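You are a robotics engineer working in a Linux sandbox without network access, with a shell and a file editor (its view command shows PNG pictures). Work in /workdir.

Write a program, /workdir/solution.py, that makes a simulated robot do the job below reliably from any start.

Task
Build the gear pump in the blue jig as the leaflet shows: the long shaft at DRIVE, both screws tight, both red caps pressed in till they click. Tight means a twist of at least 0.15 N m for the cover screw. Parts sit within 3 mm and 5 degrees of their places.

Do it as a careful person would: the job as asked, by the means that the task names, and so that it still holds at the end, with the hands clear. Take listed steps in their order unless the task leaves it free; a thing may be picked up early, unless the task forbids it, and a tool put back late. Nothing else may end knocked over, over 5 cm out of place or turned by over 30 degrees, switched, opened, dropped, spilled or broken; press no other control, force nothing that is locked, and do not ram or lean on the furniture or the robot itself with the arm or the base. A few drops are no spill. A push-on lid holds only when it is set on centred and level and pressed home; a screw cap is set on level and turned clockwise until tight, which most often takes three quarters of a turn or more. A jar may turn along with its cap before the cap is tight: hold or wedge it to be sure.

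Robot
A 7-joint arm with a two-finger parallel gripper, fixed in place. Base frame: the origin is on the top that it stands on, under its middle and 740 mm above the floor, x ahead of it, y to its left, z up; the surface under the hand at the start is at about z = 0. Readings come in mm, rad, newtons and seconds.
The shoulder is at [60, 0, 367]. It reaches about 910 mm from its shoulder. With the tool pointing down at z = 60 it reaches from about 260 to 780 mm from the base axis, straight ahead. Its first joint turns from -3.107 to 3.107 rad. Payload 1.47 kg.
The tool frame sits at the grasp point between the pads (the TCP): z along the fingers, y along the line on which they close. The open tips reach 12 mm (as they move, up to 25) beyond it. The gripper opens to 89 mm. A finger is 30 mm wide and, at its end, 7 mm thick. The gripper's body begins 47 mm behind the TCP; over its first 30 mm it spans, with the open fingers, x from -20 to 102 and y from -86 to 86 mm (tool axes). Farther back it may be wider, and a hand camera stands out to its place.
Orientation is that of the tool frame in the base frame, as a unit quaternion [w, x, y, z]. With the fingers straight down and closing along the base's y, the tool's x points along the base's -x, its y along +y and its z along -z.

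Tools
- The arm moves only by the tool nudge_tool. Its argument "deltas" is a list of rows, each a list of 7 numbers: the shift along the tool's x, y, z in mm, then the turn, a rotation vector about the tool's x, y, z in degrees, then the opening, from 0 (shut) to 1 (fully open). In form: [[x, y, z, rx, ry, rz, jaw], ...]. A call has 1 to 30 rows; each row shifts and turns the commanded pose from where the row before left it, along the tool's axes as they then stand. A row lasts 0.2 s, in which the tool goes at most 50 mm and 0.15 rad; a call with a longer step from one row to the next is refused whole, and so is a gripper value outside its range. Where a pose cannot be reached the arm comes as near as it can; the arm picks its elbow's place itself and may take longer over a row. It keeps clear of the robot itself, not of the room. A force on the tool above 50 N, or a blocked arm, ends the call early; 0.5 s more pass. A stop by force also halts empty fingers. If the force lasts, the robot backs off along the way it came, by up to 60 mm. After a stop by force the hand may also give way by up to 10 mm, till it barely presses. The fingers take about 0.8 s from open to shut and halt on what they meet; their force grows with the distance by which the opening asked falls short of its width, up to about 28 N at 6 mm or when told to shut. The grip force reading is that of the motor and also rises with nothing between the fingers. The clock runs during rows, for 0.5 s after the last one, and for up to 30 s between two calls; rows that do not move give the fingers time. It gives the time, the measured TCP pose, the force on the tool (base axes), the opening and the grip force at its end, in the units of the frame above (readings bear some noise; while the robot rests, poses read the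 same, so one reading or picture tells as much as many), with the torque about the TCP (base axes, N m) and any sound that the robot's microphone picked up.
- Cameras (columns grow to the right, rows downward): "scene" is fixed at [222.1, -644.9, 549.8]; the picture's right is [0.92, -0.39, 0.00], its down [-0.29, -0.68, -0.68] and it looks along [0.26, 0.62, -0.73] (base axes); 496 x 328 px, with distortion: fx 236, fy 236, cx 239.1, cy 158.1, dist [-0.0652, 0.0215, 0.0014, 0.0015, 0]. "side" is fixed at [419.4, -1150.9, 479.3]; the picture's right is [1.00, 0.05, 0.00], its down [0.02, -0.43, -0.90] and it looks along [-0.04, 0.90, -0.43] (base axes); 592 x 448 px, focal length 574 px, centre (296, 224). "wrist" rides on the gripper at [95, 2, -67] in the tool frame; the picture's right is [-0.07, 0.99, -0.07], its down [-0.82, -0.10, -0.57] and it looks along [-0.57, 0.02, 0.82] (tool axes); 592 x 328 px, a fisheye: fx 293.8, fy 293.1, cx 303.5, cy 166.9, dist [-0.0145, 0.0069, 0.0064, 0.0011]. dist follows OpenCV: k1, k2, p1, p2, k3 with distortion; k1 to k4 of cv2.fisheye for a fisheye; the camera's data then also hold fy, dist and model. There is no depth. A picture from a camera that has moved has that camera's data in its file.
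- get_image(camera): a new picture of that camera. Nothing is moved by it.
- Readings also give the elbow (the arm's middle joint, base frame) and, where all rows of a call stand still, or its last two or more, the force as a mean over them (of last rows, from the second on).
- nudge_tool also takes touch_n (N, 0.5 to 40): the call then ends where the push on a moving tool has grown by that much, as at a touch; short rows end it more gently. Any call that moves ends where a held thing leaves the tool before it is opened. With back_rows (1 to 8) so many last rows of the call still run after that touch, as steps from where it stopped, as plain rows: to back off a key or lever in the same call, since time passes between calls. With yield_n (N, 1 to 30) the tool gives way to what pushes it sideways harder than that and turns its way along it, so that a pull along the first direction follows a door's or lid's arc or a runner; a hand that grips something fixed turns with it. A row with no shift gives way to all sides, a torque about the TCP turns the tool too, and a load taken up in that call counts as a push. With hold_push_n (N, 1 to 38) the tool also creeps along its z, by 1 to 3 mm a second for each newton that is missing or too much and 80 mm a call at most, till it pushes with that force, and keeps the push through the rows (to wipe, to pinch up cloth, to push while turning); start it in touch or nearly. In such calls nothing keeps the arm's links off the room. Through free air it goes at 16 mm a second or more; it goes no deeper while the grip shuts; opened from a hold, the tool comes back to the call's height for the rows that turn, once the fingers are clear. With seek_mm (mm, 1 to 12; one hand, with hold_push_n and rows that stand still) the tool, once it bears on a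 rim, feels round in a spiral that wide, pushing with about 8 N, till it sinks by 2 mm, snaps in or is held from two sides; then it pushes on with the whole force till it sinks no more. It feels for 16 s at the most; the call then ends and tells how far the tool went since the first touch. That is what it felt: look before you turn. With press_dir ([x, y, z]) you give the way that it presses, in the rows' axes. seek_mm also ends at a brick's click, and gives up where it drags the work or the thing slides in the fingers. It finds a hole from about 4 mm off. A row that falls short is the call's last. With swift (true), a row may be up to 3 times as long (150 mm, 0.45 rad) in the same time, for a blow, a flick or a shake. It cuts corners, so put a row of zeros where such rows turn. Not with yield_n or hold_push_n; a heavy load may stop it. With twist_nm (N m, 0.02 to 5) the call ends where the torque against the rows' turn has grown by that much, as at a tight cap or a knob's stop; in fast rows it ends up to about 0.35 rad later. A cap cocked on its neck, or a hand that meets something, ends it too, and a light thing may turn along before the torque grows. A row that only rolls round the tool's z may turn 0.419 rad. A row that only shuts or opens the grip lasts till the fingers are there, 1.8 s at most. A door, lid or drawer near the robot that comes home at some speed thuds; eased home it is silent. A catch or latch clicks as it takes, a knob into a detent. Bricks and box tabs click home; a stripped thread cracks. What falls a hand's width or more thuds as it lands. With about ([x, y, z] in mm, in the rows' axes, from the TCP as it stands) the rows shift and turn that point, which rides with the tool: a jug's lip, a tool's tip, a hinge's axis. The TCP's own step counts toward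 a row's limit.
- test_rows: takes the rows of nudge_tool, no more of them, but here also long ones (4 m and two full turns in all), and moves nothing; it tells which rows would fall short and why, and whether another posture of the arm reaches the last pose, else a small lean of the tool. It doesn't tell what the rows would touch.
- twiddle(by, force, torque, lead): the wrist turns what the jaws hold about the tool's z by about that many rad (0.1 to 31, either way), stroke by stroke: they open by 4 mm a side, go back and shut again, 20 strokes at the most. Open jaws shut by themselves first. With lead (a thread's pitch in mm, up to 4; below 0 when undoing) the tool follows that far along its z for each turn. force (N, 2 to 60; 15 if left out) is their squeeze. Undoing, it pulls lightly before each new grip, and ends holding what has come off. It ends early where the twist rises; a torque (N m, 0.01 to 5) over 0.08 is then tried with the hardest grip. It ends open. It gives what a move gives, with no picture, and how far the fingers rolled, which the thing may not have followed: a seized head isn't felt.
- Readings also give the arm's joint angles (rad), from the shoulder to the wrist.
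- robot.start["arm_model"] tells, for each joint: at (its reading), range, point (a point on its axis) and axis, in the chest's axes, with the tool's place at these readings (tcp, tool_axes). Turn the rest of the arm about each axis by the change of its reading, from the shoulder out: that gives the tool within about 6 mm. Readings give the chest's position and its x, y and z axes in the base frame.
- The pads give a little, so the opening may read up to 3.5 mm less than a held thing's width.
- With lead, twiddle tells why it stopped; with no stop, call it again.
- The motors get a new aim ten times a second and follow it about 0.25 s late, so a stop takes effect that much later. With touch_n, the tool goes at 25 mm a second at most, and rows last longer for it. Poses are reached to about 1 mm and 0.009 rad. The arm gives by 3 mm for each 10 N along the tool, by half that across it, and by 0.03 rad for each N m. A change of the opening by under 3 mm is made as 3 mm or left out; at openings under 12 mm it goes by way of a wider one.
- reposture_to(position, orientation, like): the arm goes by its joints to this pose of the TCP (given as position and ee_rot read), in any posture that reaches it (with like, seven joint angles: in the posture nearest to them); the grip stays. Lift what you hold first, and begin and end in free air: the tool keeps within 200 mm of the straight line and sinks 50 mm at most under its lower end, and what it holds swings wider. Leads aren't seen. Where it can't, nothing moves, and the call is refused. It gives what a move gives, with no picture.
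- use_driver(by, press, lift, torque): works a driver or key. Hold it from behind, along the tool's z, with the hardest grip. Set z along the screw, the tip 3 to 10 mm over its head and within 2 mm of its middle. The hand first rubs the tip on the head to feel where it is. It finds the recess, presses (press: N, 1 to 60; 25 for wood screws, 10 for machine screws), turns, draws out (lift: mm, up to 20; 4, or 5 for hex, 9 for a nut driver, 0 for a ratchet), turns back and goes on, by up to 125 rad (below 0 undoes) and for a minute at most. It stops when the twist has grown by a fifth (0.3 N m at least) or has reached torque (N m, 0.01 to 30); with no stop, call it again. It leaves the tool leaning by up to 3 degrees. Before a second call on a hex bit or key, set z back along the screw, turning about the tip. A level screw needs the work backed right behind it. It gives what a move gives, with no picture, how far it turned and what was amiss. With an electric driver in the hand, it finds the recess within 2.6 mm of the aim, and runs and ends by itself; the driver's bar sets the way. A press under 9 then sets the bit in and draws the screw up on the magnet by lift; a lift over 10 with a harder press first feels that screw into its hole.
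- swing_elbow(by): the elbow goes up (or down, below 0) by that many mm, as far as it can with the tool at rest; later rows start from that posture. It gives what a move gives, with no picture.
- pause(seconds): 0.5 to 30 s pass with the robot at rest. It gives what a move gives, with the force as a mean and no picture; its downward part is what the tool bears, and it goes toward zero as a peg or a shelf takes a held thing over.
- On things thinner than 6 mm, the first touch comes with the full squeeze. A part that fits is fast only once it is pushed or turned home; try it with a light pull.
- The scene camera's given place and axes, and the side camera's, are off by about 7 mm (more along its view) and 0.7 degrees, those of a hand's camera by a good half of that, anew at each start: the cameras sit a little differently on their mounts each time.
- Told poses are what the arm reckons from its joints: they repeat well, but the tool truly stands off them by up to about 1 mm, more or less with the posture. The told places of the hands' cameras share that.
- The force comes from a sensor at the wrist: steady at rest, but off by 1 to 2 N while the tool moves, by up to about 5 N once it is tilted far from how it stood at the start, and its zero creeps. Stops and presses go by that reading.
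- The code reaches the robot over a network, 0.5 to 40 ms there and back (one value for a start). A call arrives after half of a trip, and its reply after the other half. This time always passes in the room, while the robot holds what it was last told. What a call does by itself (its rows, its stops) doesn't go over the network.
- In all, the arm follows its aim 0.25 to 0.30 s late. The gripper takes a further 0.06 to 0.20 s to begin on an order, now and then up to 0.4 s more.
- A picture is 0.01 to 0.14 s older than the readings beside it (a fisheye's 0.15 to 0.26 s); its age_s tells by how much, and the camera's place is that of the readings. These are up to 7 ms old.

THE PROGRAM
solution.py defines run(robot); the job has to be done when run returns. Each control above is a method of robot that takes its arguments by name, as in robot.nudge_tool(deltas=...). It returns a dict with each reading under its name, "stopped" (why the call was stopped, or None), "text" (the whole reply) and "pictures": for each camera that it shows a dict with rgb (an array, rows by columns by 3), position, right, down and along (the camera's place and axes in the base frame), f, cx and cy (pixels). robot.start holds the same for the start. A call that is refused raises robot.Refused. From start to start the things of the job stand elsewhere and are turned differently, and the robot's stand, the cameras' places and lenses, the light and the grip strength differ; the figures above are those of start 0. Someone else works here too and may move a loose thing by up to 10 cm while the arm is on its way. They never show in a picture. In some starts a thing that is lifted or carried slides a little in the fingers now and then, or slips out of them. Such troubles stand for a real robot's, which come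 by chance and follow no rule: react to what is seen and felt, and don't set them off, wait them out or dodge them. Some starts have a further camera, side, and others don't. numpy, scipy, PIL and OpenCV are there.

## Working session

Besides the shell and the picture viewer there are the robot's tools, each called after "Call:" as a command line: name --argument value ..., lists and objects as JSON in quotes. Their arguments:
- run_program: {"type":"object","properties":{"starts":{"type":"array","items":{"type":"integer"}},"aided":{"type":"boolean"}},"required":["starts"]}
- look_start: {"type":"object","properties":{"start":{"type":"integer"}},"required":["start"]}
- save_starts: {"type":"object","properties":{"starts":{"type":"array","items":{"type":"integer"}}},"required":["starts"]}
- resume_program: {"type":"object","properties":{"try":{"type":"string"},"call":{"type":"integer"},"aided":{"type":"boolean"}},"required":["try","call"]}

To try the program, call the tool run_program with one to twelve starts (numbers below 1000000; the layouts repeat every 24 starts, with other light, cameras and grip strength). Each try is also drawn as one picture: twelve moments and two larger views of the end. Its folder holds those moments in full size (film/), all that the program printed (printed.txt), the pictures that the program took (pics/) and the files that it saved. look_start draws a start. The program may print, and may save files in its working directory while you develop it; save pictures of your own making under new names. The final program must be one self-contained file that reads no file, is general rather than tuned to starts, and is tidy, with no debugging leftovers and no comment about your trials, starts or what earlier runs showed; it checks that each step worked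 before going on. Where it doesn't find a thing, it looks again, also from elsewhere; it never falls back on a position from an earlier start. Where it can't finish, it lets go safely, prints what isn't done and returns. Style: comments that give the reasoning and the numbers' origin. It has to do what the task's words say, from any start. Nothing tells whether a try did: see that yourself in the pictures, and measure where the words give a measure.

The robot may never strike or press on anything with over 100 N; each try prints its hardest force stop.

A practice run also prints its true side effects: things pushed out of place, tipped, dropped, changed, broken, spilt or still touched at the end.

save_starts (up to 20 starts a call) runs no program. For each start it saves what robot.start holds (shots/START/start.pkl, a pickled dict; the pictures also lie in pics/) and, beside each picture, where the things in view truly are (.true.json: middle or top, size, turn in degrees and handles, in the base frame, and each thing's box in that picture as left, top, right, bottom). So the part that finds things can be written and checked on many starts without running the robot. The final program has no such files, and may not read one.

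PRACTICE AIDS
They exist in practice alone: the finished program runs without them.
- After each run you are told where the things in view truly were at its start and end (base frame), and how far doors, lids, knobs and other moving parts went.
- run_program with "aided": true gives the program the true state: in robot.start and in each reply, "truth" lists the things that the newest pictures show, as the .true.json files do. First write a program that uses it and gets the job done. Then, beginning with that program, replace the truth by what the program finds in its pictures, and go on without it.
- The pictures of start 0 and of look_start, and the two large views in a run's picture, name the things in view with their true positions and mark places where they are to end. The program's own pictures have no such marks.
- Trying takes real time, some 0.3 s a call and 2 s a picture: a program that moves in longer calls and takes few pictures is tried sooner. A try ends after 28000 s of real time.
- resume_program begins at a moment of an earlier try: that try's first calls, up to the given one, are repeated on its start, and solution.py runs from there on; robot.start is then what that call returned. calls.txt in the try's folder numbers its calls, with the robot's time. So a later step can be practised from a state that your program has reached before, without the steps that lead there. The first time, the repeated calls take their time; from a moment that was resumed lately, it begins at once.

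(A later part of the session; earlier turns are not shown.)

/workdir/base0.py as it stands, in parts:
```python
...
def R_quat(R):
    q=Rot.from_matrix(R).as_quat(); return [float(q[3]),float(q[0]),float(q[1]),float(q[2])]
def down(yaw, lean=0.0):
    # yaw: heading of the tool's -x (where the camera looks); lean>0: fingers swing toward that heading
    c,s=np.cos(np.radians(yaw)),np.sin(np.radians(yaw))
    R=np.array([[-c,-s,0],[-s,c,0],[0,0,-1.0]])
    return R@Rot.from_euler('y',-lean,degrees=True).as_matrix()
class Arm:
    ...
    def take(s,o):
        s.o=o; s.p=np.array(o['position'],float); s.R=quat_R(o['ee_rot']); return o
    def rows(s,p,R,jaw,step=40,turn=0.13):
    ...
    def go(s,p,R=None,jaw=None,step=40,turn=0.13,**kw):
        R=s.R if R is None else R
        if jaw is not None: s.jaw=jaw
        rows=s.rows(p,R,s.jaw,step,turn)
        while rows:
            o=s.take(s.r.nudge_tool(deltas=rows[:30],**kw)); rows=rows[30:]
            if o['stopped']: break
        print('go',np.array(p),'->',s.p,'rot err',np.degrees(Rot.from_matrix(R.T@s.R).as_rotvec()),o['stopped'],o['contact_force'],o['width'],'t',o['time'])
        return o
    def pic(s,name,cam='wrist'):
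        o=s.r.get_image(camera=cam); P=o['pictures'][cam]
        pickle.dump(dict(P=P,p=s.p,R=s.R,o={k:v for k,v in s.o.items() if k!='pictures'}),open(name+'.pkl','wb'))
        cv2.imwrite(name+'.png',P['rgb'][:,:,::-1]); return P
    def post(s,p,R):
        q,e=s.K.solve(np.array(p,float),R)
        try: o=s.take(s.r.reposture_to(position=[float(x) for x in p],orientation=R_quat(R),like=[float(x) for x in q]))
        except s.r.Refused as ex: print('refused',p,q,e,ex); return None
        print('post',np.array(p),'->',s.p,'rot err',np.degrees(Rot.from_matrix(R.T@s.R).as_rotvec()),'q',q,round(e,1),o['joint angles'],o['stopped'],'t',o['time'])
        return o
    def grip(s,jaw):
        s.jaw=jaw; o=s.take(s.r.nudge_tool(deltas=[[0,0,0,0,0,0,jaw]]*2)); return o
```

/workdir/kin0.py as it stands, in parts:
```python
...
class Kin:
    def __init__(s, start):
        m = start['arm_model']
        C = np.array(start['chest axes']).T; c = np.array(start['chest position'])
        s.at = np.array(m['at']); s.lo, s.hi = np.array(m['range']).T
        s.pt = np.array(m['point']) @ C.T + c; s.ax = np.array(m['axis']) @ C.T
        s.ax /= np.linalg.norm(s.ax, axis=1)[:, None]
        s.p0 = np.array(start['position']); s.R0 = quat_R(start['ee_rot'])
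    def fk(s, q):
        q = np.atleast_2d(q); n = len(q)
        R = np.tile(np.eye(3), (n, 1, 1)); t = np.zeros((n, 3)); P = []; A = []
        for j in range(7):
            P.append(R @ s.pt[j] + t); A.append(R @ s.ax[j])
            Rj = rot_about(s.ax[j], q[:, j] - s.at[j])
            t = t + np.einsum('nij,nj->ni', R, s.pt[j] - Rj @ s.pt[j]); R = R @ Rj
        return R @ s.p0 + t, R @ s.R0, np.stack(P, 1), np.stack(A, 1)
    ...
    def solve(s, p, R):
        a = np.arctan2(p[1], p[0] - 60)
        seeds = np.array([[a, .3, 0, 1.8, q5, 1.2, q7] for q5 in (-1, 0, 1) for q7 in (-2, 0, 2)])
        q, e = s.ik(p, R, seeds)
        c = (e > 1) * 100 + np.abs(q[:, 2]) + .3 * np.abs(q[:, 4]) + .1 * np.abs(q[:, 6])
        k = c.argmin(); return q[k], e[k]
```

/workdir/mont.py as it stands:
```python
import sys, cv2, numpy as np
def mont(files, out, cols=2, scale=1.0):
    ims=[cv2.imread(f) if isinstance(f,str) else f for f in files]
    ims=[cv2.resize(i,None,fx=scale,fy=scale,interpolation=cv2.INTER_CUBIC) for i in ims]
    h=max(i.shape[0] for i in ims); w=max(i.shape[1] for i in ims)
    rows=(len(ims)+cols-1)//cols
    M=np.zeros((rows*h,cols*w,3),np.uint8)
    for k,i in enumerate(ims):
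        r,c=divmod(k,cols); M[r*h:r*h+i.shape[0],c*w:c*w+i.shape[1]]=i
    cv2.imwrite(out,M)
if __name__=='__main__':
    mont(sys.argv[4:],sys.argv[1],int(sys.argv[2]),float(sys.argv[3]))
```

```bash
cd /workdir; grep -E "settle" runs/007_start0/printed.txt | tr '\n' ' '; grep -E "^nudge" runs/007_start0/printed.txt | head -24| cut -c1-120; python3 ba0.py 7 | tail -11
```

```text
  settle [0.3 0.1 0.3]   settle [0.3 0.3 0.1]   settle [-0.2 -0.1 -0.3]   settle [ 0.2  0.8 -0.2]   settle [-0.1  0.2  0. ]   settle [ 0.1 -0.2  0. ]   settle [ 0.  -0.4  0. ]   settle [ 0.1 -0.1 -0.1]   settle [0.  0.4 0. ]   settle [-0.2  0.  -0.1] nudge [0 0 0 0 0 0] 1 {} moved [ 0.14 -0.14  0.1 ] [-0.04 -0.11 -0.  ] 38.6 [0.2, -0.2, 0.3] [0.03, 0.02, 0.01]
nudge [0 0 0 0 0 0] 3 {} moved [-0.   0.  -0.1] [0.04 0.11 0.  ] 39.7 [0.2, -0.2, 0.0] [0.03, 0.02, 0.0]
nudge [0.2 0.  0.  0.  0.  0. ] 1 {} moved [0.07 0.07 0.  ] [0. 0. 0.] 40.5 [0.5, -0.1, 0.2] [0.01, 0.07, 0.0]
nudge [0.2 0.  0.  0.  0.  0. ] 1 {} moved [0. 0. 0.] [0. 0. 0.] 41.2 [-0.1, 0.0, 0.3] [0.01, -0.01, 0.0]
nudge [0.2 0.  0.  0.  0.  0. ] 1 {} moved [ 1.13 -0.71 -0.  ] [-0.04 -0.11 -0.  ] 41.9 [0.2, 0.1, 0.4] [-0.01, 0.02, -0
nudge [0.2 0.  0.  0.  0.  0. ] 1 {} moved [-0.07  0.07  0.  ] [0. 0. 0.] 42.6 [0.3, 0.0, 0.2] [0.0, 0.03, 0.0]
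nudge [-0.2  0.   0.   0.   0.   0. ] 1 {} moved [ 0.07 -0.07 -0.1 ] [0.04 0.11 0.  ] 43.4 [0.2, 0.3, 0.3] [-0.04, 0.01,
nudge [-0.2  0.   0.   0.   0.   0. ] 1 {} moved [0.07 0.07 0.1 ] [0. 0. 0.] 44.1 [0.0, 0.1, 0.4] [-0.01, -0.01, 0.0]
nudge [-0.2  0.   0.   0.   0.   0. ] 1 {} moved [-0.07 -0.07 -0.  ] [0. 0. 0.] 44.8 [0.3, 0.0, -0.1] [0.0, 0.04, 0.0]
nudge [-0.2  0.   0.   0.   0.   0. ] 1 {} moved [-0.92  0.64  0.5 ] [0. 0. 0.] 45.5 [0.2, 0.0, 0.1] [0.01, 0.03, 0.0]
nudge [0.5 0.  0.  0.  0.  0. ] 1 {} moved [ 1.06 -0.5  -0.6 ] [-0.04 -0.11 -0.  ] 46.2 [0.3, 0.1, 0.1] [-0.01, 0.04, 0.
nudge [0.5 0.  0.  0.  0.  0. ] 1 {} moved [-0.07  0.07  0.1 ] [0. 0. 0.] 47.0 [0.3, 0.0, 0.1] [0.0, 0.04, 0.0]
nudge [-0.5  0.   0.   0.   0.   0. ] 1 {} moved [0. 0. 0.] [0.04 0.11 0.  ] 47.7 [0.2, 0.0, -0.2] [0.01, 0.02, 0.0]
nudge [-0.5  0.   0.   0.   0.   0. ] 1 {} moved [-0.92  0.36  0.1 ] [0. 0. 0.] 48.4 [0.3, 0.2, -0.5] [-0.02, 0.04, -0.0
nudge [1 0 0 0 0 0] 1 {} moved [ 0.92 -0.21  0.1 ] [-0.04 -0.11 -0.  ] 49.1 [0.2, 0.2, 0.0] [-0.02, 0.02, 0.0]
nudge [-1  0  0  0  0  0] 1 {} moved [-0.92  0.21  0.1 ] [0.04 0.11 0.  ] 49.9 [-0.2, -0.1, 0.3] [0.02, -0.04, 0.0]
nudge [0.  0.3 0.  0.  0.  0. ] 1 {} moved [ 0.   0.  -0.1] [0. 0. 0.] 50.6 [-0.1, -0.3, 0.1] [0.05, -0.02, 0.0]
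nudge [0.  0.3 0.  0.  0.  0. ] 1 {} moved [-0.  -0.   0.1] [-0.04 -0.11 -0.  ] 51.3 [-0.1, -0.1, 0.2] [0.02, -0.02, 0.0
nudge [0.  0.3 0.  0.  0.  0. ] 1 {} moved [-0.   0.  -0.1] [0. 0. 0.] 52.0 [0.0, -0.2, 0.3] [0.03, -0.01, 0.0]
nudge [ 0.  -0.3  0.   0.   0.   0. ] 1 {} moved [0. 0. 0.] [0.04 0.11 0.  ] 52.7 [-0.1, 0.2, 0.0] [-0.02, -0.02, 0.0]
nudge [ 0.  -0.3  0.   0.   0.   0. ] 1 {} moved [0. 0. 0.] [0. 0. 0.] 53.5 [0.0, -0.1, 0.3] [0.01, -0.01, 0.0]
nudge [ 0.  -0.3  0.   0.   0.   0. ] 1 {} moved [0. 0. 0.] [-0.04 -0.11 -0.  ] 54.2 [0.1, -0.1, 0.4] [0.02, 0.0, 0.0]
nudge [ 0  0 30  0  0  0] 1 {} moved [ 0.67 -0.43 29.5 ] [0.04 0.11 0.  ] 54.9 [0.6, -0.2, 0.3] [0.04, 0.08, -0.01]
nudge [0 0 0 0 0 0] 2 {} moved [-0.71  0.    0.3 ] [-0.04 -0.11 -0.  ] 55.8 [0.0, 0.3, 0.5] [-0.04, -0.01, 0.0]
1.5 [ 340.19 -328.15    9.53  -46.46   -1.14    0.05    0.25    0.01    0.3    -0.02   75.45   45.05   65.86   35.92    4.32  -12.53  -36.19    5.56    7.51] 0.2925725468782098
[-0.13  0.05 -0.03 -0.01] [-0.12  0.05 -0.01] 0.26
[0.06 0.06 0.03 0.08] [0.06 0.06 0.08] 0.23
[ 0.29 -0.28  0.07 -0.08] [ 0.25 -0.29 -0.09] 0.35
[0.26 0.23 0.26 0.04] [0.13 0.12 0.05] 0.26
[ 0.57  0.63  0.55 -0.04] [ 0.12  0.26 -0.01] 0.27
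[-0.28  0.04 -0.13 -0.03] [-0.19 -0.02 -0.03] 0.31
[ 0.15  0.19 -0.19 -0.04] [ 0.13  0.09 -0.05] 0.2
[-0.02  0.15 -0.53  0.04] [-0.22 -0.09  0.03] 0.18
[ 0.09 -0.07  0.15  0.05] [ 0.11 -0.05  0.05] 0.14
[-0.26  0.21 -0.14 -0.04] [-0.2   0.16 -0.05] 0.31
```

```bash
cd /workdir; cat base0.py kin0.py > exp0.py; cat >> exp0.py <<'EOF'
def tip(w): return 25-55*(1-np.sqrt(1-((w/2-9.5)/55)**2))
def jw(w): return float(np.clip((w+0.5)/89.3,0,1))
JY=-46.3; JC=np.array([340.2,-328.15,10]); JR=Rot.from_euler('z',JY,degrees=True).as_matrix()
def J(x,y,z): return JC+JR@np.array([x,y,z])
class X(Arm):
    def __init__(s,robot):
        Arm.__init__(s,robot); s.K=Kin(pickle.load(open('/workdir/shots/0/start.pkl','rb'))); s.jaw=jw(s.o['width']) if s.o['finger_force']<5 else 0
    def rep(s,tag):
        o=s.o; st=o['stopped']; extra=[l for l in o['text'].split('\n') if l.split(':')[0] not in ('time','position','ee_rot','contact_force','wrist_torque','width','finger_force','joint angles','elbow','chest position','chest axes',"joints allow a turn about the tool's z of")]
        print(f"{tag:8s} J",JR.T@(s.p-JC),'F',JR.T@o['contact_force'],'T',o['wrist_torque'],'w',o['width'],o['finger_force'],'t',o['time'],(' | '.join(extra))[:260].replace('the force on the tool changed by as much as was asked; the commanded pose now lies on the row\'s line, as far along as the tool got','TOUCH'))
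    def mv(s,p,R=None,jaw=None,step=30,turn=.13,tag=None,still=1,**kw):
        R=s.R if R is None else R
        if jaw is not None: s.jaw=jaw
        rows=s.rows(p,R,s.jaw,step,turn)+[[0,0,0,0,0,0,s.jaw]]*still
        while rows:
            o=s.take(s.r.nudge_tool(deltas=rows[:30],**kw)); rows=rows[30:]
            if o['stopped']: break
        if tag or o['stopped']: s.rep(tag or 'mv')
        return o
    def pst(s,p,R):
        q,e=s.K.solve(np.array(p,float),R)
        s.take(s.r.reposture_to(position=[float(x) for x in p],orientation=R_quat(R),like=[float(x) for x in q])); s.wait(.5)
    def wait(s,t=.5): return s.take(s.r.pause(seconds=t))
    def shot(s,name,cam='wrist'): s.wait(); return s.pic(name,cam)
    def dz(s,d,**kw): return s.mv(s.p+[0,0,d],**kw)
    def pick(s,c,yaw,w,ztip,name,open_by=14):
        R=down(yaw); z=ztip+tip(w)
        s.pst([c[0],c[1],160],R); s.mv([c[0],c[1],z+45],R,jaw=jw(w+open_by)); s.shot(name+'_pre')
        s.mv([c[0],c[1],z],R,step=10,touch_n=8); s.grip(0); s.rep('grip'); s.dz(40,step=10); s.dz(80); s.rep('lifted'); s.shot(name+'_held')
EOF
cat > solution.py <<'EOF'
import sys; sys.path.insert(0,'/workdir')
from exp0 import *
def run(robot):
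    a=X(robot); Y=JY+180
    a.pst([340,-280,300],down(135))
    a.pick([342,-153],149,54,4,'plate')
    a.pst(J(0,0,120),down(Y)); a.mv(J(0,0,4+tip(54)+18),down(Y),tag='above'); a.shot('plate_above')
    a.mv(J(0,0,4+tip(54)-3),down(Y),step=2,touch_n=8,tag='down'); a.wait(); a.rep('rest')
    a.grip(jw(64)); a.dz(70); a.shot('plate_in')
    for k,(c,x) in enumerate((([317,-226],-12.5),([330,-565],12.5))):
        a.pick(c,Y,18,7,f'bush{k}')
        a.pst(J(x,0,120),down(Y)); a.mv(J(x,0,18+7+25+5),down(Y),tag='above'); a.shot(f'bush{k}_above')
        a.mv(J(x,0,18+25+1),down(Y),step=1,touch_n=6,tag='down'); a.wait(); a.rep('rest')
        a.mv(J(x,0,18+25+1),down(Y),step=1,touch_n=10,tag='down'); a.wait(); a.rep('rest')
        a.grip(jw(28)); a.dz(25); a.shot(f'bush{k}_rel'); a.grip(0)
        a.mv(J(x,0,18+24-3),down(Y),step=1.5,touch_n=4,tag='touch')
        for f in (10,20,30,38):
            a.take(robot.nudge_tool(deltas=[[0,0,0,0,0,0,0]]*10,hold_push_n=f)); a.rep(f'push{f}')
        a.dz(60); a.shot(f'bush{k}_in')
    for k,(c,x) in enumerate((([435,-456],-1),([466,-488],1))):
        a.pick(c,Y,10,30,f'dowel{k}')
        a.pst(J(33*x,16*x,120),down(Y)); a.mv(J(33*x,16*x,18+26+25+5),down(Y),tag='above'); a.shot(f'dowel{k}_above')
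        for _ in range(3):
            a.mv(J(33*x,16*x,18+26+25-18),down(Y),step=1,touch_n=6,tag='down'); a.wait(); a.rep('rest')
        a.grip(jw(20)); a.dz(30); a.shot(f'dowel{k}_rel'); a.grip(0)
        a.mv(J(33*x,16*x,18+24+20),down(Y),step=1.5,touch_n=4,tag='touch')
        for f in (10,20,30,38):
            a.take(robot.nudge_tool(deltas=[[0,0,0,0,0,0,0]]*10,hold_push_n=f)); a.rep(f'push{f}')
        a.dz(60); a.shot(f'dowel{k}_in')
EOF
```

```text
(no output)
```

Call:
run_program --starts '[0]'

```text
start 0: the program ran to its end; ended at 210 s after 160 calls; force stops 1, the hardest at 50 N; side effects: none; picture: runs/008_start0/film.png
truly, at the start (base frame, mm): pump end plate middle [342.0, -153.0, 9.0], turned 149.0 degrees; pump housing middle [196.0, -393.0, 9.0], turned -89.0 degrees; drive gear middle [283.0, -495.0, 34.0], turned 156.0 degrees; idler gear middle [419.0, -570.0, 27.0], turned -46.0 degrees; pump cover middle [159.0, -193.0, 9.0], turned -30.0 degrees; bearing bush middle [317.0, -226.0, 7.0], turned 28.0 degrees; pump dowel middle [435.0, -456.0, 25.0], turned -46.0 degrees; bearing bush middle [330.0, -565.0, 7.0], turned -9.0 degrees; pump dowel middle [466.0, -488.0, 25.0], turned -46.0 degrees; cover screw middle [445.0, -400.0, 5.0], turned -140.0 degrees; cover screw middle [480.0, -621.0, 5.0], turned 113.0 degrees; port cap middle [425.0, -273.0, 8.0], turned 129.0 degrees; port cap middle [525.0, -420.0, 18.0], turned -46.0 degrees; leaflet middle [598.0, -152.0, 132.0], turned -40.0 degrees; yellow hex key middle [608.0, -500.0, 62.0], turned -46.0 degrees
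truly, at the end (base frame, mm): pump end plate middle [340.0, -328.0, 19.0], turned 134.0 degrees; pump housing middle [196.0, -393.0, 9.0], turned -89.0 degrees; drive gear middle [283.0, -495.0, 34.0], turned 156.0 degrees; idler gear middle [419.0, -570.0, 27.0], turned -46.0 degrees; pump cover middle [159.0, -193.0, 9.0], turned -30.0 degrees; bearing bush middle [332.0, -319.0, 21.0], turned 29.0 degrees; pump dowel middle [308.0, -317.0, 43.0], turned -48.0 degrees; bearing bush middle [349.0, -337.0, 21.0], turned -9.0 degrees; pump dowel middle [376.0, -342.0, 43.0], turned -48.0 degrees; cover screw middle [445.0, -400.0, 5.0], turned -140.0 degrees; cover screw middle [480.0, -621.0, 5.0], turned 113.0 degrees; port cap middle [425.0, -273.0, 8.0], turned 129.0 degrees; port cap middle [525.0, -420.0, 18.0], turned -46.0 degrees; yellow hex key middle [608.0, -500.0, 62.0], turned -46.0 degrees; leaflet middle [598.0, -152.0, 132.0], turned -40.0 degrees
[0.11, 0.12, -0.01] w 0.0 21.7 t 158.9 mean force: [-3.4, 4.29, 29.64] | stops so far: 1, the hardest at 50 N
push38   J [-27.46 -16.5   77.8 ] F [-9.29  0.99 39.8 ] T [0.2, 0.17, -0.03] w 0.0 21.2 t 161.5 mean force: [-5.34, 6.67, 37.84] | stops so far: 1, the hardest at 50 N
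grip     J [202.4 -19.   44.1] F [ 0.   -0.14  0.2 ] T [0.0, 0.04, -0.01] w 10.0 27.9 t 172.9 mean force: [0.02, -0.07, 0.01] | stops so far: 1, the hardest at 50 N
lifted   J [202.27 -19.42 165.  ] F [-0.22  0.49 -0.3 ] T [-0.07, 0.03, -0.01] w 10.0 28.0 t 175.7 stops so far: 1, the hardest at 50 N
above    J [32.51 15.13 74.2 ] F [-0.15  0.42 -0.1 ] T [-0.04, 0.03, -0.01] w 10.0 27.9 t 180.5 stops so far: 1, the hardest at 50 N
down     J [32.99 15.64 65.5 ] F [-0.5   0.34  0.3 ] T [-0.07, 0.01, -0.01] w 10.0 27.2 t 184.5 stops so far: 1, the hardest at 50 N | stopped in row 12: TOUCH
rest     J [33.07 15.57 65.5 ] F [-0.57 -0.01  0.3 ] T [0.01, 0.03, -0.01] w 10.0 28.2 t 185.5 mean force: [-0.15, 0.51, 0.51] | stops so far: 1, the hardest at 50 N
down     J [33.07 15.57 65.5 ] F [-0.43  0.13  0.4 ] T [-0.02, 0.03, -0.01] w 10.0 28.1 t 186.8 stops so far: 1, the hardest at 50 N | stopped in row 4: TOUCH
rest     J [33.07 15.57 65.5 ] F [-0.28 -0.01  0.4 ] T [-0.01, 0.01, -0.01] w 10.0 28.2 t 187.8 mean force: [-0.12, 0.27, 0.34] | stops so far: 1, the hardest at 50 N
down     J [33.28 15.64 65.4 ] F [ 0.   -0.14  0.1 ] T [0.0, 0.02, -0.02] w 10.0 27.9 t 189.2 stops so far: 1, the hardest at 50 N | stopped in row 4: TOUCH
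rest     J [33.28 15.64 65.4 ] F [-0.14  0.14  0.  ] T [-0.05, 0.05, 0.0] w 10.0 27.7 t 190.2 mean force: [-0.1, -0.02, 0.03] | stops so far: 1, the hardest at 50 N
touch    J [33.   15.21 81.8 ] F [-0.15  0.42  0.6 ] T [-0.02, 0.03, 0.0] w 0.0 22.7 t 197.6 stops so far: 1, the hardest at 50 N | stopped in row 12: TOUCH
push10   J [36.45 15.93 78.7 ] F [0.12 0.99 9.8 ] T [-0.01, 0.03, 0.0] w 0.0 22.1 t 200.1 mean force: [0.43, 0.51, 8.47] | stops so far: 1, the hardest at 50 N
push20   J [38.29 15.97 78.1 ] F [-2.06  0.45 20.1 ] T [0.09, 0.01, -0.01] w 0.0 21.6 t 202.7 mean force: [-0.53, 1.72, 18.94] | stops so far: 1, the hardest at 50 N
push30   J [38.85 16.12 77.9 ] F [-6.18  1.2  30.8 ] T [0.13, 0.08, -0.02] w 0.0 22.7 t 205.2 mean force: [-3.22, 4.84, 29.51] | stops so far: 1, the hardest at 50 N
push38   J [39.77 16.22 78.  ] F [-8.02  1.02 38.7 ] T [0.14, 0.15, -0.06] w 0.0 22.4 t 207.7 mean force: [-5.1, 7.05, 37.57] | stops so far: 1, the hardest at 50 N
```

```bash
cd /workdir; cat runs/008_start0/printed.txt | head -42 | cut -c1-220
```

```text
grip     J [-125.39  122.45   15.7 ] F [ 0.55  0.86 -0.2 ] T [-0.08, 0.04, 0.03] w 54.0 28.2 t 13.7 mean force: [0.41, 0.21, 0.13]
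lifted   J [-125.3   121.82  135.9 ] F [ 0.14  0.14 -1.9 ] T [0.0, 0.03, 0.0] w 54.0 27.6 t 16.5 
above    J [ 1.05 -1.   44.3 ] F [-0.36  0.2  -2.4 ] T [-0.07, -0.01, 0.0] w 54.0 27.9 t 22.6 
down     J [-0.18  0.17 25.8 ] F [ 0.14 -0.14 -1.7 ] T [0.01, 0.02, 0.01] w 54.0 28.1 t 26.6 stopped in row 12: TOUCH
rest     J [ 0.1   0.18 26.  ] F [ 0.07  0.07 -1.9 ] T [0.0, 0.0, 0.0] w 54.0 28.0 t 27.6 mean force: [-0.05, 0.06, -1.9]
mv       J [-90.09  53.58  24.5 ] F [-0.14 -0.    1.4 ] T [0.03, 0.0, 0.0] w 31.6 0.1 t 38.4 stopped in row 6: TOUCH
grip     J [-89.87  53.52  24.9 ] F [ 0.01 -0.28  1.8 ] T [-0.07, -0.01, 0.0] w 18.0 28.2 t 39.7 mean force: [-0.09, -0.09, 1.44]
lifted   J [-89.96  54.29 144.6 ] F [ 0.14  0.14 -0.2 ] T [0.0, 0.02, 0.0] w 18.0 28.0 t 42.8 
above    J [-12.85   0.66  54.9 ] F [-0.08  0.21 -0.2 ] T [-0.03, 0.01, -0.01] w 18.0 27.5 t 47.3 
down     J [-12.43   0.67  51.3 ] F [-0.    0.14  0.3 ] T [0.02, -0.02, -0.01] w 18.0 27.1 t 50.2 stopped in row 7: TOUCH
rest     J [-12.43   0.67  51.3 ] F [-0.15  0.28 -0.5 ] T [-0.06, 0.03, 0.01] w 18.0 28.6 t 51.2 mean force: [0.1, 0.23, 0.1]
down     J [-12.43   0.67  51.3 ] F [-0.43  0.41  0.4 ] T [0.02, 0.02, 0.01] w 18.0 27.6 t 52.9 stopped in row 6: TOUCH
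rest     J [-12.43   0.67  51.3 ] F [-0.5  0.2  0.3] T [0.02, 0.02, 0.02] w 18.0 27.5 t 53.9 mean force: [-0.15, 0.46, 0.43]
touch    J [-12.28   0.25  54.4 ] F [-0.08  0.35  0.4 ] T [-0.02, 0.04, 0.0] w 0.0 23.1 t 62.1 stopped in row 17: TOUCH
push10   J [-11.72   0.69  53.3 ] F [-3.9   0.55 10.  ] T [0.1, 0.08, 0.0] w 0.0 21.9 t 64.6 mean force: [-2.2, 3.0, 9.82]
push20   J [-11.86   0.4   51.8 ] F [-6.67  1.12 18.9 ] T [0.15, 0.13, 0.0] w 0.0 21.6 t 67.2 mean force: [-3.73, 5.5, 18.57]
push30   J [-12.07   0.61  41.9 ] F [-11.9    0.72  29.4 ] T [0.16, 0.13, 0.0] w 0.0 21.6 t 69.7 mean force: [-5.91, 7.68, 26.24]
push38   J [-12.07   0.61  41.9 ] F [-14.66   0.73  36.  ] T [0.19, 0.15, 0.0] w 0.0 22.3 t 72.2 mean force: [-9.84, 11.56, 37.52]
grip     J [ 164.4  -170.93   22.  ] F [-0.    0.14  1.2 ] T [-0.02, -0.03, -0.01] w 18.0 28.1 t 83.5 mean force: [0.12, 0.28, 0.55]
lifted   J [ 164.54 -170.79  142.  ] F [-0.29  0.28 -0.1 ] T [-0.06, -0.01, -0.01] w 18.0 27.3 t 86.3 
above    J [12.76  0.25 54.5 ] F [-0.3   0.56 -0.1 ] T [-0.09, 0.02, 0.0] w 18.0 28.2 t 91.5 
down     J [12.91 -0.17 50.6 ] F [-0.21 -0.08  0.1 ] T [-0.02, -0.05, 0.0] w 18.0 27.9 t 94.5 stopped in row 8: TOUCH
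rest     J [12.91 -0.17 50.6 ] F [-0.21 -0.08 -0.2 ] T [-0.01, -0.04, 0.0] w 18.0 28.3 t 95.5 mean force: [-0.06, 0.16, -0.08]
down     J [13.12 -0.09 49.  ] F [-2.92  0.71  8.6 ] T [0.05, 0.02, -0.03] w 18.0 28.0 t 97.7 
rest     J [13.12 -0.09 49.  ] F [-2.92  0.85  8.7 ] T [0.03, 0.03, -0.02] w 18.0 27.8 t 98.7 mean force: [-1.41, 2.69, 8.83]
touch    J [12.48  0.11 52.4 ] F [0.35 0.36 0.4 ] T [-0.02, 0.05, 0.0] w 0.0 22.2 t 107.3 stopped in row 15: TOUCH
push10   J [12.55  0.18 51.7 ] F [-2.93  1.14  9.8 ] T [0.02, 0.05, -0.03] w 0.0 21.7 t 109.8 mean force: [-1.37, 2.74, 9.51]
push20   J [12.7 -0.1 43.4] F [-5.83  1.28 16.6 ] T [0.04, 0.09, -0.01] w 0.0 22.3 t 112.3 mean force: [-3.11, 4.77, 16.37]
push30   J [12.69  0.04 42.  ] F [-11.7    1.22  31.4 ] T [0.24, 0.17, 0.0] w 0.0 22.0 t 114.9 mean force: [-6.31, 8.79, 29.27]
push38   J [12.34 -0.04 42.2 ] F [-0.08  0.35  0.5 ] T [-0.05, 0.03, -0.01] w 0.0 22.2 t 115.8 mean force: [-7.76, 10.56, 34.65] | stops so far: 1, the hardest at 50 N | stopped in row 3: the force on the tool passed its
grip     J [157.72 -20.01  44.7 ] F [-0.01  0.28  0.6 ] T [-0.08, 0.06, -0.01] w 10.0 27.9 t 126.6 mean force: [0.07, 0.06, 0.53] | stops so far: 1, the hardest at 50 N
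lifted   J [157.87 -20.43 165.1 ] F [-0.14  0.14 -0.4 ] T [-0.04, -0.01, -0.01] w 10.0 27.9 t 129.5 stops so far: 1, the hardest at 50 N
above    J [-33.56 -15.79  74.3 ] F [-0.08  0.35  0.  ] T [-0.04, 0.03, 0.0] w 10.0 28.1 t 134.2 stops so far: 1, the hardest at 50 N
down     J [-33.2  -15.85  66.1 ] F [-0.08  0.21  0.6 ] T [0.0, 0.06, 0.0] w 10.0 28.1 t 138.1 stops so far: 1, the hardest at 50 N | stopped in row 11: TOUCH
rest     J [-33.2  -15.85  66.1 ] F [-0.43  0.13  0.5 ] T [-0.04, 0.0, 0.0] w 10.0 27.9 t 139.1 mean force: [-0.07, 0.4, 0.58] | stops so far: 1, the hardest at 50 N
down     J [-33.27 -15.93  66.1 ] F [-0.29  0.13  0.9 ] T [0.01, 0.02, -0.01] w 10.0 28.4 t 140.3 stops so far: 1, the hardest at 50 N | stopped in row 4: TOUCH
rest     J [-33.27 -15.93  66.1 ] F [-0.64  0.2   0.8 ] T [-0.03, -0.02, -0.01] w 10.0 27.9 t 141.3 mean force: [-0.18, 0.47, 0.78] | stops so far: 1, the hardest at 50 N
down     J [-33.27 -15.93  66.1 ] F [-0.43  0.27  0.5 ] T [-0.04, 0.02, -0.01] w 10.0 27.8 t 142.7 stops so far: 1, the hardest at 50 N | stopped in row 5: TOUCH
rest     J [-33.27 -15.93  66.1 ] F [-0.43  0.13  0.6 ] T [-0.01, 0.01, -0.01] w 10.0 27.6 t 143.7 mean force: [-0.14, 0.52, 0.65] | stops so far: 1, the hardest at 50 N
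touch    J [-32.63 -16.12  81.6 ] F [0.07 0.07 0.3 ] T [0.01, 0.0, -0.01] w 0.0 21.6 t 151.4 stops so far: 1, the hardest at 50 N | stopped in row 13: TOUCH
push10   J [-29.94 -16.2   78.5 ] F [0.4 1.  9.3] T [-0.01, 0.03, -0.01] w 0.0 22.7 t 153.9 mean force: [0.33, 0.4, 8.1] | stops so far: 1, the hardest at 50 N
push20   J [-28.59 -16.24  78.2 ] F [-2.35  0.72 20.  ] T [0.07, 0.05, 0.0] w 0.0 21.7 t 156.4 mean force: [-1.05, 2.05, 19.22] | stops so far: 1, the hardest at 50 N
```

```bash
cd /workdir; python3 mont.py v/a.png 3 1.05 runs/008_start0/{plate_held,plate_above,bush0_held,bush1_rel,dowel0_above,dowel0_rel,dowel0_in,dowel1_rel,dowel1_in}.png
```

```text
(no output)
```

View /workdir/v/a.png

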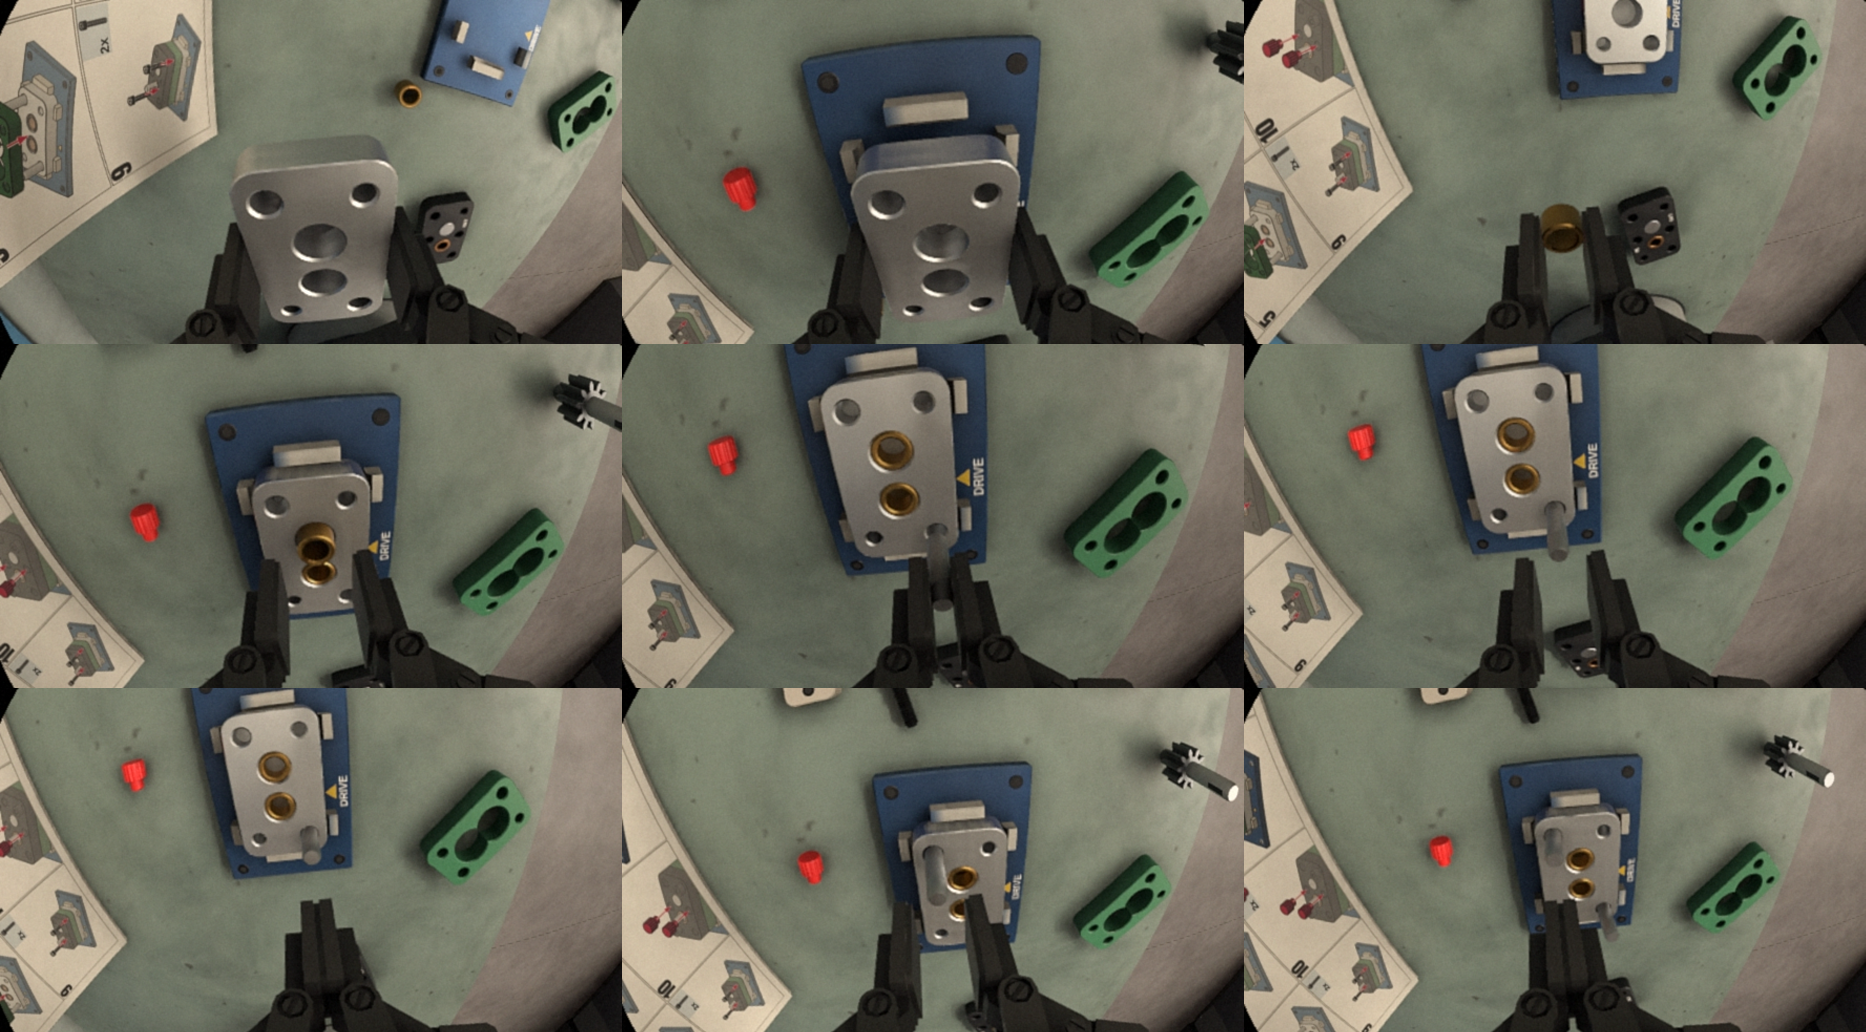

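```bash
cd /workdir; awk '$2>114 && $2<123' runs/008_start0/calls.txt; cat > solution.py <<'EOF'
import sys; sys.path.insert(0,'/workdir')
from exp0 import *
def run(robot):
    a=X(robot); Y=JY+180; D=[]
    for (p,R) in ((J(25,0,18+24.2),down(Y)),(J(25,0,18+24.2),down(Y+90)),(np.array([480,-400,24.2])+JR@[60,-15,0]*0+[75,-170,0],down(Y)),(np.array([230,-260,24.2]),down(Y))):
        a.pst(p+[0,0,130],R); a.mv(p+[0,0,8],R,jaw=0,still=3)
        a.mv(p-[0,0,3],R,step=1,touch_n=3,tag='touch'); a.wait()
        c=np.zeros(6); rec=[]
        def st(d):
            nonlocal c
            d=np.array(d,float); c=c+d
            o=a.take(robot.nudge_tool(deltas=[[*map(float,R.T@d[:3]),*map(float,R.T@d[3:]),0]]+[[0]*7]*2)); o=a.wait(.6)
            rec.append((c.copy(),a.p,a.R,o['mean force'],o['wrist_torque'],o['joint angles'])); print(c,a.p-rec[0][1],np.degrees(Rot.from_matrix(a.R@rec[0][2].T).as_rotvec()),o['mean force'],o['wrist_torque'])
        u=p-[60,0,0]; u[2]=0; u/=np.linalg.norm(u); v=np.cross([0,0,1],u); z=np.array([0,0,1.]); o3=np.zeros(3)
        st(np.zeros(6)); st([*(-2*z),*o3]); st([*(-2*z),*o3]); st([*(-3*u),*o3]); st([*(-3*u-2*z),*o3]); st([*(-3*u-2*z),*o3]); st([*(3*v),*o3]); st([*(-6*v),*o3]); st([*(3*v),*o3]);st([*o3,*v]); st([*o3,*(u-v)])
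        st(-c); D.append(rec); a.dz(100)
    pickle.dump(D,open('comp.pkl','wb'))
EOF
```

```text
86 114.9 s nudge_tool
87 115.8 s nudge_tool
88 117.0 s nudge_tool
89 118.0 s pause
90 118.0 s get_image
91 119.4 s reposture_to
92 120.4 s pause
93 121.8 s nudge_tool
94 122.8 s pause
95 122.8 s get_image
```

```bash
cd /workdir; sed -i 's/np.array(\[480,-400,24.2\])+JR@\[60,-15,0\]\*0+\[75,-170,0\]/np.array([540,-345,24.2])/' solution.py; grep -c 540 solution.py
```

```text
1
```

Call:
resume_program --try "008_start0" --call 89

```text
start 0: the program ran to its end; ended at 267 s after 120 calls; force stops 1, the hardest at 50 N; side effects: none; picture: runs/009_start0/film.png
truly, at the start (base frame, mm): pump end plate middle [342.0, -153.0, 9.0], turned 149.0 degrees; pump housing middle [196.0, -393.0, 9.0], turned -89.0 degrees; drive gear middle [283.0, -495.0, 34.0], turned 156.0 degrees; idler gear middle [419.0, -570.0, 27.0], turned -46.0 degrees; pump cover middle [159.0, -193.0, 9.0], turned -30.0 degrees; bearing bush middle [317.0, -226.0, 7.0], turned 28.0 degrees; pump dowel middle [435.0, -456.0, 25.0], turned -46.0 degrees; bearing bush middle [330.0, -565.0, 7.0], turned -9.0 degrees; pump dowel middle [466.0, -488.0, 25.0], turned -46.0 degrees; cover screw middle [445.0, -400.0, 5.0], turned -140.0 degrees; cover screw middle [480.0, -621.0, 5.0], turned 113.0 degrees; port cap middle [425.0, -273.0, 8.0], turned 129.0 degrees; port cap middle [525.0, -420.0, 18.0], turned -46.0 degrees; leaflet middle [598.0, -152.0, 132.0], turned -40.0 degrees; yellow hex key middle [608.0, -500.0, 62.0], turned -46.0 degrees
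truly, at the end (base frame, mm): pump end plate middle [340.0, -328.0, 19.0], turned 134.0 degrees; pump housing middle [196.0, -393.0, 9.0], turned -89.0 degrees; drive gear middle [283.0, -495.0, 34.0], turned 156.0 degrees; idler gear middle [419.0, -570.0, 27.0], turned -46.0 degrees; pump cover middle [159.0, -193.0, 9.0], turned -30.0 degrees; bearing bush middle [331.0, -319.0, 21.0], turned 29.0 degrees; pump dowel middle [435.0, -456.0, 25.0], turned -46.0 degrees; bearing bush middle [348.0, -337.0, 21.0], turned -9.0 degrees; pump dowel middle [466.0, -488.0, 25.0], turned -46.0 degrees; cover screw middle [445.0, -400.0, 5.0], turned -140.0 degrees; cover screw middle [480.0, -621.0, 5.0], turned 113.0 degrees; port cap middle [425.0, -273.0, 8.0], turned 129.0 degrees; port cap middle [525.0, -420.0, 18.0], turned -46.0 degrees; leaflet middle [598.0, -152.0, 132.0], turned -40.0 degrees; yellow hex key middle [608.0, -500.0, 62.0], turned -46.0 degrees
0.1] [ 0.06 -0.15  0.  ] [-3.71, 3.09, 8.61] [0.04, 0.07, -0.01]
[-2.44  1.75 -4.    0.    0.    0.  ] [ 0.2 -0.2  0. ] [-0.03 -0.36  0.05] [1.74, -0.1, 5.31] [0.02, 0.03, -0.01]
[-4.87  3.5  -6.    0.    0.    0.  ] [-1.   0.3  0.2] [-0.23 -0.53  0.  ] [3.32, -1.86, 6.74] [0.0, -0.03, -0.02]
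[-7.31  5.25 -8.    0.    0.    0.  ] [-2.3  1.4  0. ] [-0.27 -0.63  0.  ] [2.87, -1.59, 8.9] [0.05, -0.02, -0.03]
[-5.56  7.69 -8.    0.    0.    0.  ] [-2.4  1.6  0. ] [-0.53 -0.65 -0.1 ] [1.79, -4.38, 8.5] [-0.03, -0.02, 0.02]
[-9.06  2.82 -8.    0.    0.    0.  ] [-2.6  1.5  0. ] [-0.1  -0.83  0.15] [4.76, 0.57, 8.73] [0.09, -0.06, -0.06]
[-7.31  5.25 -8.    0.    0.    0.  ] [-2.6  1.5  0. ] [-0.27 -0.63  0.  ] [2.79, -1.48, 9.05] [0.04, -0.02, -0.02]
[-7.31  5.25 -8.    0.58  0.81  0.  ] [-2.5  1.5 -0.2] [ 0.11 -0.05 -0.  ] [2.72, -1.3, 9.38] [-0.12, -0.13, -0.01]
[-7.31  5.25 -8.    0.81 -0.58  0.  ] [-2.9  1.3  0.1] [ 0.57 -0.99  0.  ] [2.68, -2.64, 9.25] [0.09, -0.01, 0.0]
[0. 0. 0. 0. 0. 0.] [-0.2 -0.8  0. ] [ 0.11 -0.05 -0.  ] [0.1, 0.57, 0.54] [-0.1, -0.01, -0.01]
touch    J [-125.61  -32.95   14.1 ] F [-0.01  0.57  0.1 ] T [-0.04, 0.06, -0.01] w 0.0 23.4 t 237.5 stops so far: 1, the hardest at 50 N | stopped in row 11: TOUCH
[0. 0. 0. 0. 0. 0.] [0. 0. 0.] [0. 0. 0.] [0.04, 0.42, 0.39] [-0.03, 0.05, -0.01]
[ 0.  0. -2.  0.  0.  0.] [0. 0. 0.] [0. 0. 0.] [-0.89, 1.75, 6.33] [0.02, 0.0, -0.01]
[ 0.  0. -4.  0.  0.  0.] [0. 0. 0.] [0. 0. 0.] [-1.73, 3.11, 12.37] [0.0, 0.01, -0.01]
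[-1.64  2.51 -4.    0.    0.    0.  ] [0. 0. 0.] [0. 0. 0.] [0.51, 0.75, 10.67] [0.07, 0.08, -0.02]
[-3.28  5.02 -6.    0.    0.    0.  ] [-0.1  0.2  0.1] [-0.35 -0.22  0.11] [2.05, -1.72, 13.86] [0.06, 0.11, -0.03]
[-4.93  7.53 -8.    0.    0.    0.  ] [-0.1  0.2  0.1] [-0.54 -0.39  0.15] [3.49, -2.79, 17.88] [0.14, 0.12, -0.03]
[-2.41  9.17 -8.    0.    0.    0.  ] [0.  0.3 0.1] [-0.77 -0.04  0.  ] [-2.55, -6.94, 17.69] [0.01, 0.21, 0.08]
[-7.44  5.89 -8.    0.    0.    0.  ] [-0.2  0.3  0.1] [-0.48 -0.54  0.36] [8.58, -0.59, 17.5] [0.17, -0.05, -0.09]
[-4.93  7.53 -8.    0.    0.    0.  ] [-0.2  0.3  0.1] [-0.54 -0.39  0.15] [3.49, -3.18, 17.69] [0.12, 0.08, 0.0]
[-4.93  7.53 -8.    0.84  0.55  0.  ] [0. 0. 0.] [ 0.11 -0.05  0.15] [3.72, -3.22, 17.24] [-0.03, -0.06, -0.03]
[-4.93  7.53 -8.    0.55 -0.84  0.  ] [-0.4  0.3  0.2] [-0.41 -0.95  0.26] [2.42, -4.32, 18.11] [0.08, 0.22, 0.0]
[0. 0. 0. 0. 0. 0.] [ 0.1 -1.   0.3] [-0.05 -0.11  0.26] [0.05, 0.19, 0.4] [-0.04, 0.01, -0.01]
```

```bash
cd /workdir; head -13 runs/009_start0/printed.txt | cut -c1-200
```

```text
touch    J [24.87 -0.53 42.2 ] F [-0.08  0.21  0.4 ] T [-0.03, 0.01, -0.01] w 0.0 22.8 t 125.2 stops so far: 1, the hardest at 50 N | stopped in row 13: TOUCH
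[0. 0. 0. 0. 0. 0.] [0. 0. 0.] [0. 0. 0.] [0.01, 0.29, 0.58] [-0.04, -0.02, -0.01]
[ 0.  0. -2.  0.  0.  0.] [ 0.1 -0.3 -0.1] [0. 0. 0.] [-1.18, 1.42, 5.05] [-0.02, 0.04, 0.0]
[ 0.  0. -4.  0.  0.  0.] [ 0.2 -0.6 -0.3] [-0.11  0.05 -0.11] [-3.09, 1.99, 9.4] [-0.01, 0.09, 0.01]
[-1.96  2.28 -4.    0.    0.    0.  ] [ 0.1 -0.4 -0.2] [-0.5  -0.29 -0.11] [1.05, -1.88, 6.41] [-0.04, 0.01, -0.01]
[-3.91  4.55 -6.    0.    0.    0.  ] [-0.1 -0.2 -0.2] [-0.69 -0.45 -0.11] [2.12, -3.05, 8.81] [-0.15, 0.04, -0.01]
[-5.87  6.83 -8.    0.    0.    0.  ] [-0.8  0.6 -0.3] [-0.93 -0.72  0.  ] [2.68, -4.05, 10.99] [-0.11, -0.05, 0.01]
[-3.59  8.78 -8.    0.    0.    0.  ] [-0.7  2.2  0. ] [-0.9  -0.36 -0.11] [-0.89, -4.36, 12.58] [-0.1, 0.0, -0.02]
[-8.14  4.87 -8.    0.    0.    0.  ] [-1.7  1.7 -0.2] [-0.62 -0.86  0.15] [4.62, -0.1, 12.3] [0.04, -0.12, -0.02]
[-5.87  6.83 -8.    0.    0.    0.  ] [-1.6  1.8 -0.2] [-0.78 -0.66  0.15] [1.73, -2.12, 12.67] [-0.07, -0.04, 0.06]
[-5.87  6.83 -8.    0.76  0.65  0.  ] [-1.5  1.5 -0.2] [ 0.02 -0.26  0.15] [2.14, -2.76, 12.19] [-0.08, -0.07, -0.01]
[-5.87  6.83 -8.    0.65 -0.76  0.  ] [-1.9  1.6 -0.2] [-0.39 -1.2   0.26] [1.4, -2.18, 12.38] [-0.05, 0.03, -0.03]
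[0. 0. 0. 0. 0. 0.] [-0.2 -0.4 -0.2] [ 0.02 -0.26  0.15] [-0.26, -0.01, 0.41] [-0.05, 0.01, -0.01]
```

```bash
cd /workdir; cat > fitc.py <<'EOF'
from exp0 import *
from scipy.optimize import nnls
K=Kin(pickle.load(open('/workdir/shots/0/start.pkl','rb')))
D=pickle.load(open('runs/009_start0/comp.pkl','rb'))
A=[];b=[]
for rec in D:
    c0,p0,R0,F0,T0,q0=rec[0]
    for c,p,R,F,T,q in rec[1:-1]:
        pp,RR,P,Ax=K.fk(np.array(q)); Jm=np.concatenate([np.cross(Ax,pp[:,None]-P)/1000,Ax],2)[0].T
        w=np.r_[np.array(F)-F0,np.array(T)*0.5]; tau=Jm.T@w
        e=np.r_[(p-p0-c[:3])/1000,Rot.from_matrix(R@R0.T).as_rotvec()-np.radians(c[3:])]
        W=np.array([1000]*3+[200]*3)
        A.append(Jm*tau*W[:,None]); b.append(e*W)
A=np.vstack(A);b=np.concatenate(b)
c,_=nnls(A,b); print('K Nm/rad',1/(c+1e-9)); r=(A@c-b).reshape(-1,6); print(r.std(0), b.reshape(-1,6).std(0))
for rec in D:
    pp,RR,P,Ax=K.fk(np.array(rec[0][5])); Jm=np.concatenate([np.cross(Ax,pp[:,None]-P)/1000,Ax],2)[0].T
    C=Jm@np.diag(c)@Jm.T; print(rec[0][1],rec[0][5]); print(np.c_[C[:3,:3]*1000,np.degrees(C[3:,:3].T)*10])
EOF
python3 fitc.py
```

```text
K Nm/rad [1.00e+09 4.76e+02 4.22e+02 1.03e+03 4.65e+03 1.00e+09 3.22e+01]
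[0.5  0.62 1.24 0.56 0.61 0.33] [2.05 2.51 2.16 1.21 1.08 0.44]
[ 357.1 -346.5   52.2] [-0.826, 0.522, -0.031, 2.274, 0.045, 0.346, -0.087]
[[ 0.63  0.11  0.29 -0.15 -0.51  0.49]
 [ 0.11  0.59 -0.33  0.54  0.16  0.43]
 [ 0.29 -0.33  0.51 -0.52 -0.47 -0.01]]
[ 357.9 -346.2   52.3] [-0.84, 0.522, -0.017, 2.276, 0.012, 0.342, -1.625]
[[ 0.63  0.11  0.29 -0.15 -0.51  0.49]
 [ 0.11  0.59 -0.33  0.55  0.15  0.42]
 [ 0.29 -0.33  0.51 -0.52 -0.46 -0.  ]]
[ 540.1 -344.2   24.2] [-0.602, 0.883, -0.021, 1.667, 0.026, 0.593, 0.171]
[[ 0.65  0.23  0.47 -0.   -0.68  0.32]
 [ 0.23  0.8  -0.34  0.68  0.    0.45]
 [ 0.47 -0.34  0.84 -0.52 -0.73 -0.  ]]
[ 229.6 -260.    24.1] [-0.984, 0.408, -0.003, 2.756, 0.012, -0.023, -0.187]
[[ 0.47 -0.08  0.17 -0.24 -0.38  0.45]
 [-0.08  0.53 -0.26  0.58  0.24  0.3 ]
 [ 0.17 -0.26  0.22 -0.38 -0.25 -0.  ]]
```

```bash
cd /workdir; cat >> fitc.py <<'EOF'
print()
for rec in D:
    c0,p0,R0,F0,T0,q0=rec[0]
    u=p0-[60,0,0]; u[2]=0; r=np.linalg.norm(u); u/=r; B=np.array([u,np.cross([0,0,1],u),[0,0,1]])
    E=np.array([np.r_[B@(p-p0-c[:3]),B@(np.degrees(Rot.from_matrix(R@R0.T).as_rotvec())-c[3:])] for c,p,R,F,T,q in rec[1:-3]])
    F=np.array([B@(np.array(F)-F0) for c,p,R,F,T,q in rec[1:-3]])
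    C=np.linalg.lstsq(F,E,rcond=None)[0]; print(round(r),'\n',C,(F@C-E).std(0))
EOF
python3 fitc.py | tail -17
```

```text
456 
 [[ 0.8  -0.03  0.36 -0.   -0.12  0.  ]
 [-0.06  0.7  -0.01  0.08 -0.01  0.04]
 [ 0.35  0.04  0.56 -0.   -0.05  0.  ]] [0.23 0.16 0.15 0.03 0.04 0.07]
457 
 [[ 0.75 -0.02  0.36 -0.   -0.13 -0.01]
 [-0.06  0.79 -0.    0.05  0.    0.07]
 [ 0.35  0.02  0.56  0.02 -0.04 -0.  ]] [0.21 0.23 0.05 0.05 0.05 0.04]
591 
 [[ 0.66 -0.04  0.47 -0.   -0.07  0.  ]
 [ 0.02  0.99 -0.01  0.08  0.02  0.04]
 [ 0.45 -0.04  0.76  0.02 -0.05  0.  ]] [0.18 0.2  0.16 0.03 0.04 0.01]
310 
 [[ 0.88 -0.01  0.25 -0.01 -0.08  0.02]
 [-0.05  0.45 -0.01  0.05  0.    0.03]
 [ 0.25 -0.01  0.4  -0.   -0.02  0.  ]] [0.24 0.17 0.04 0.03 0.06 0.03]
```

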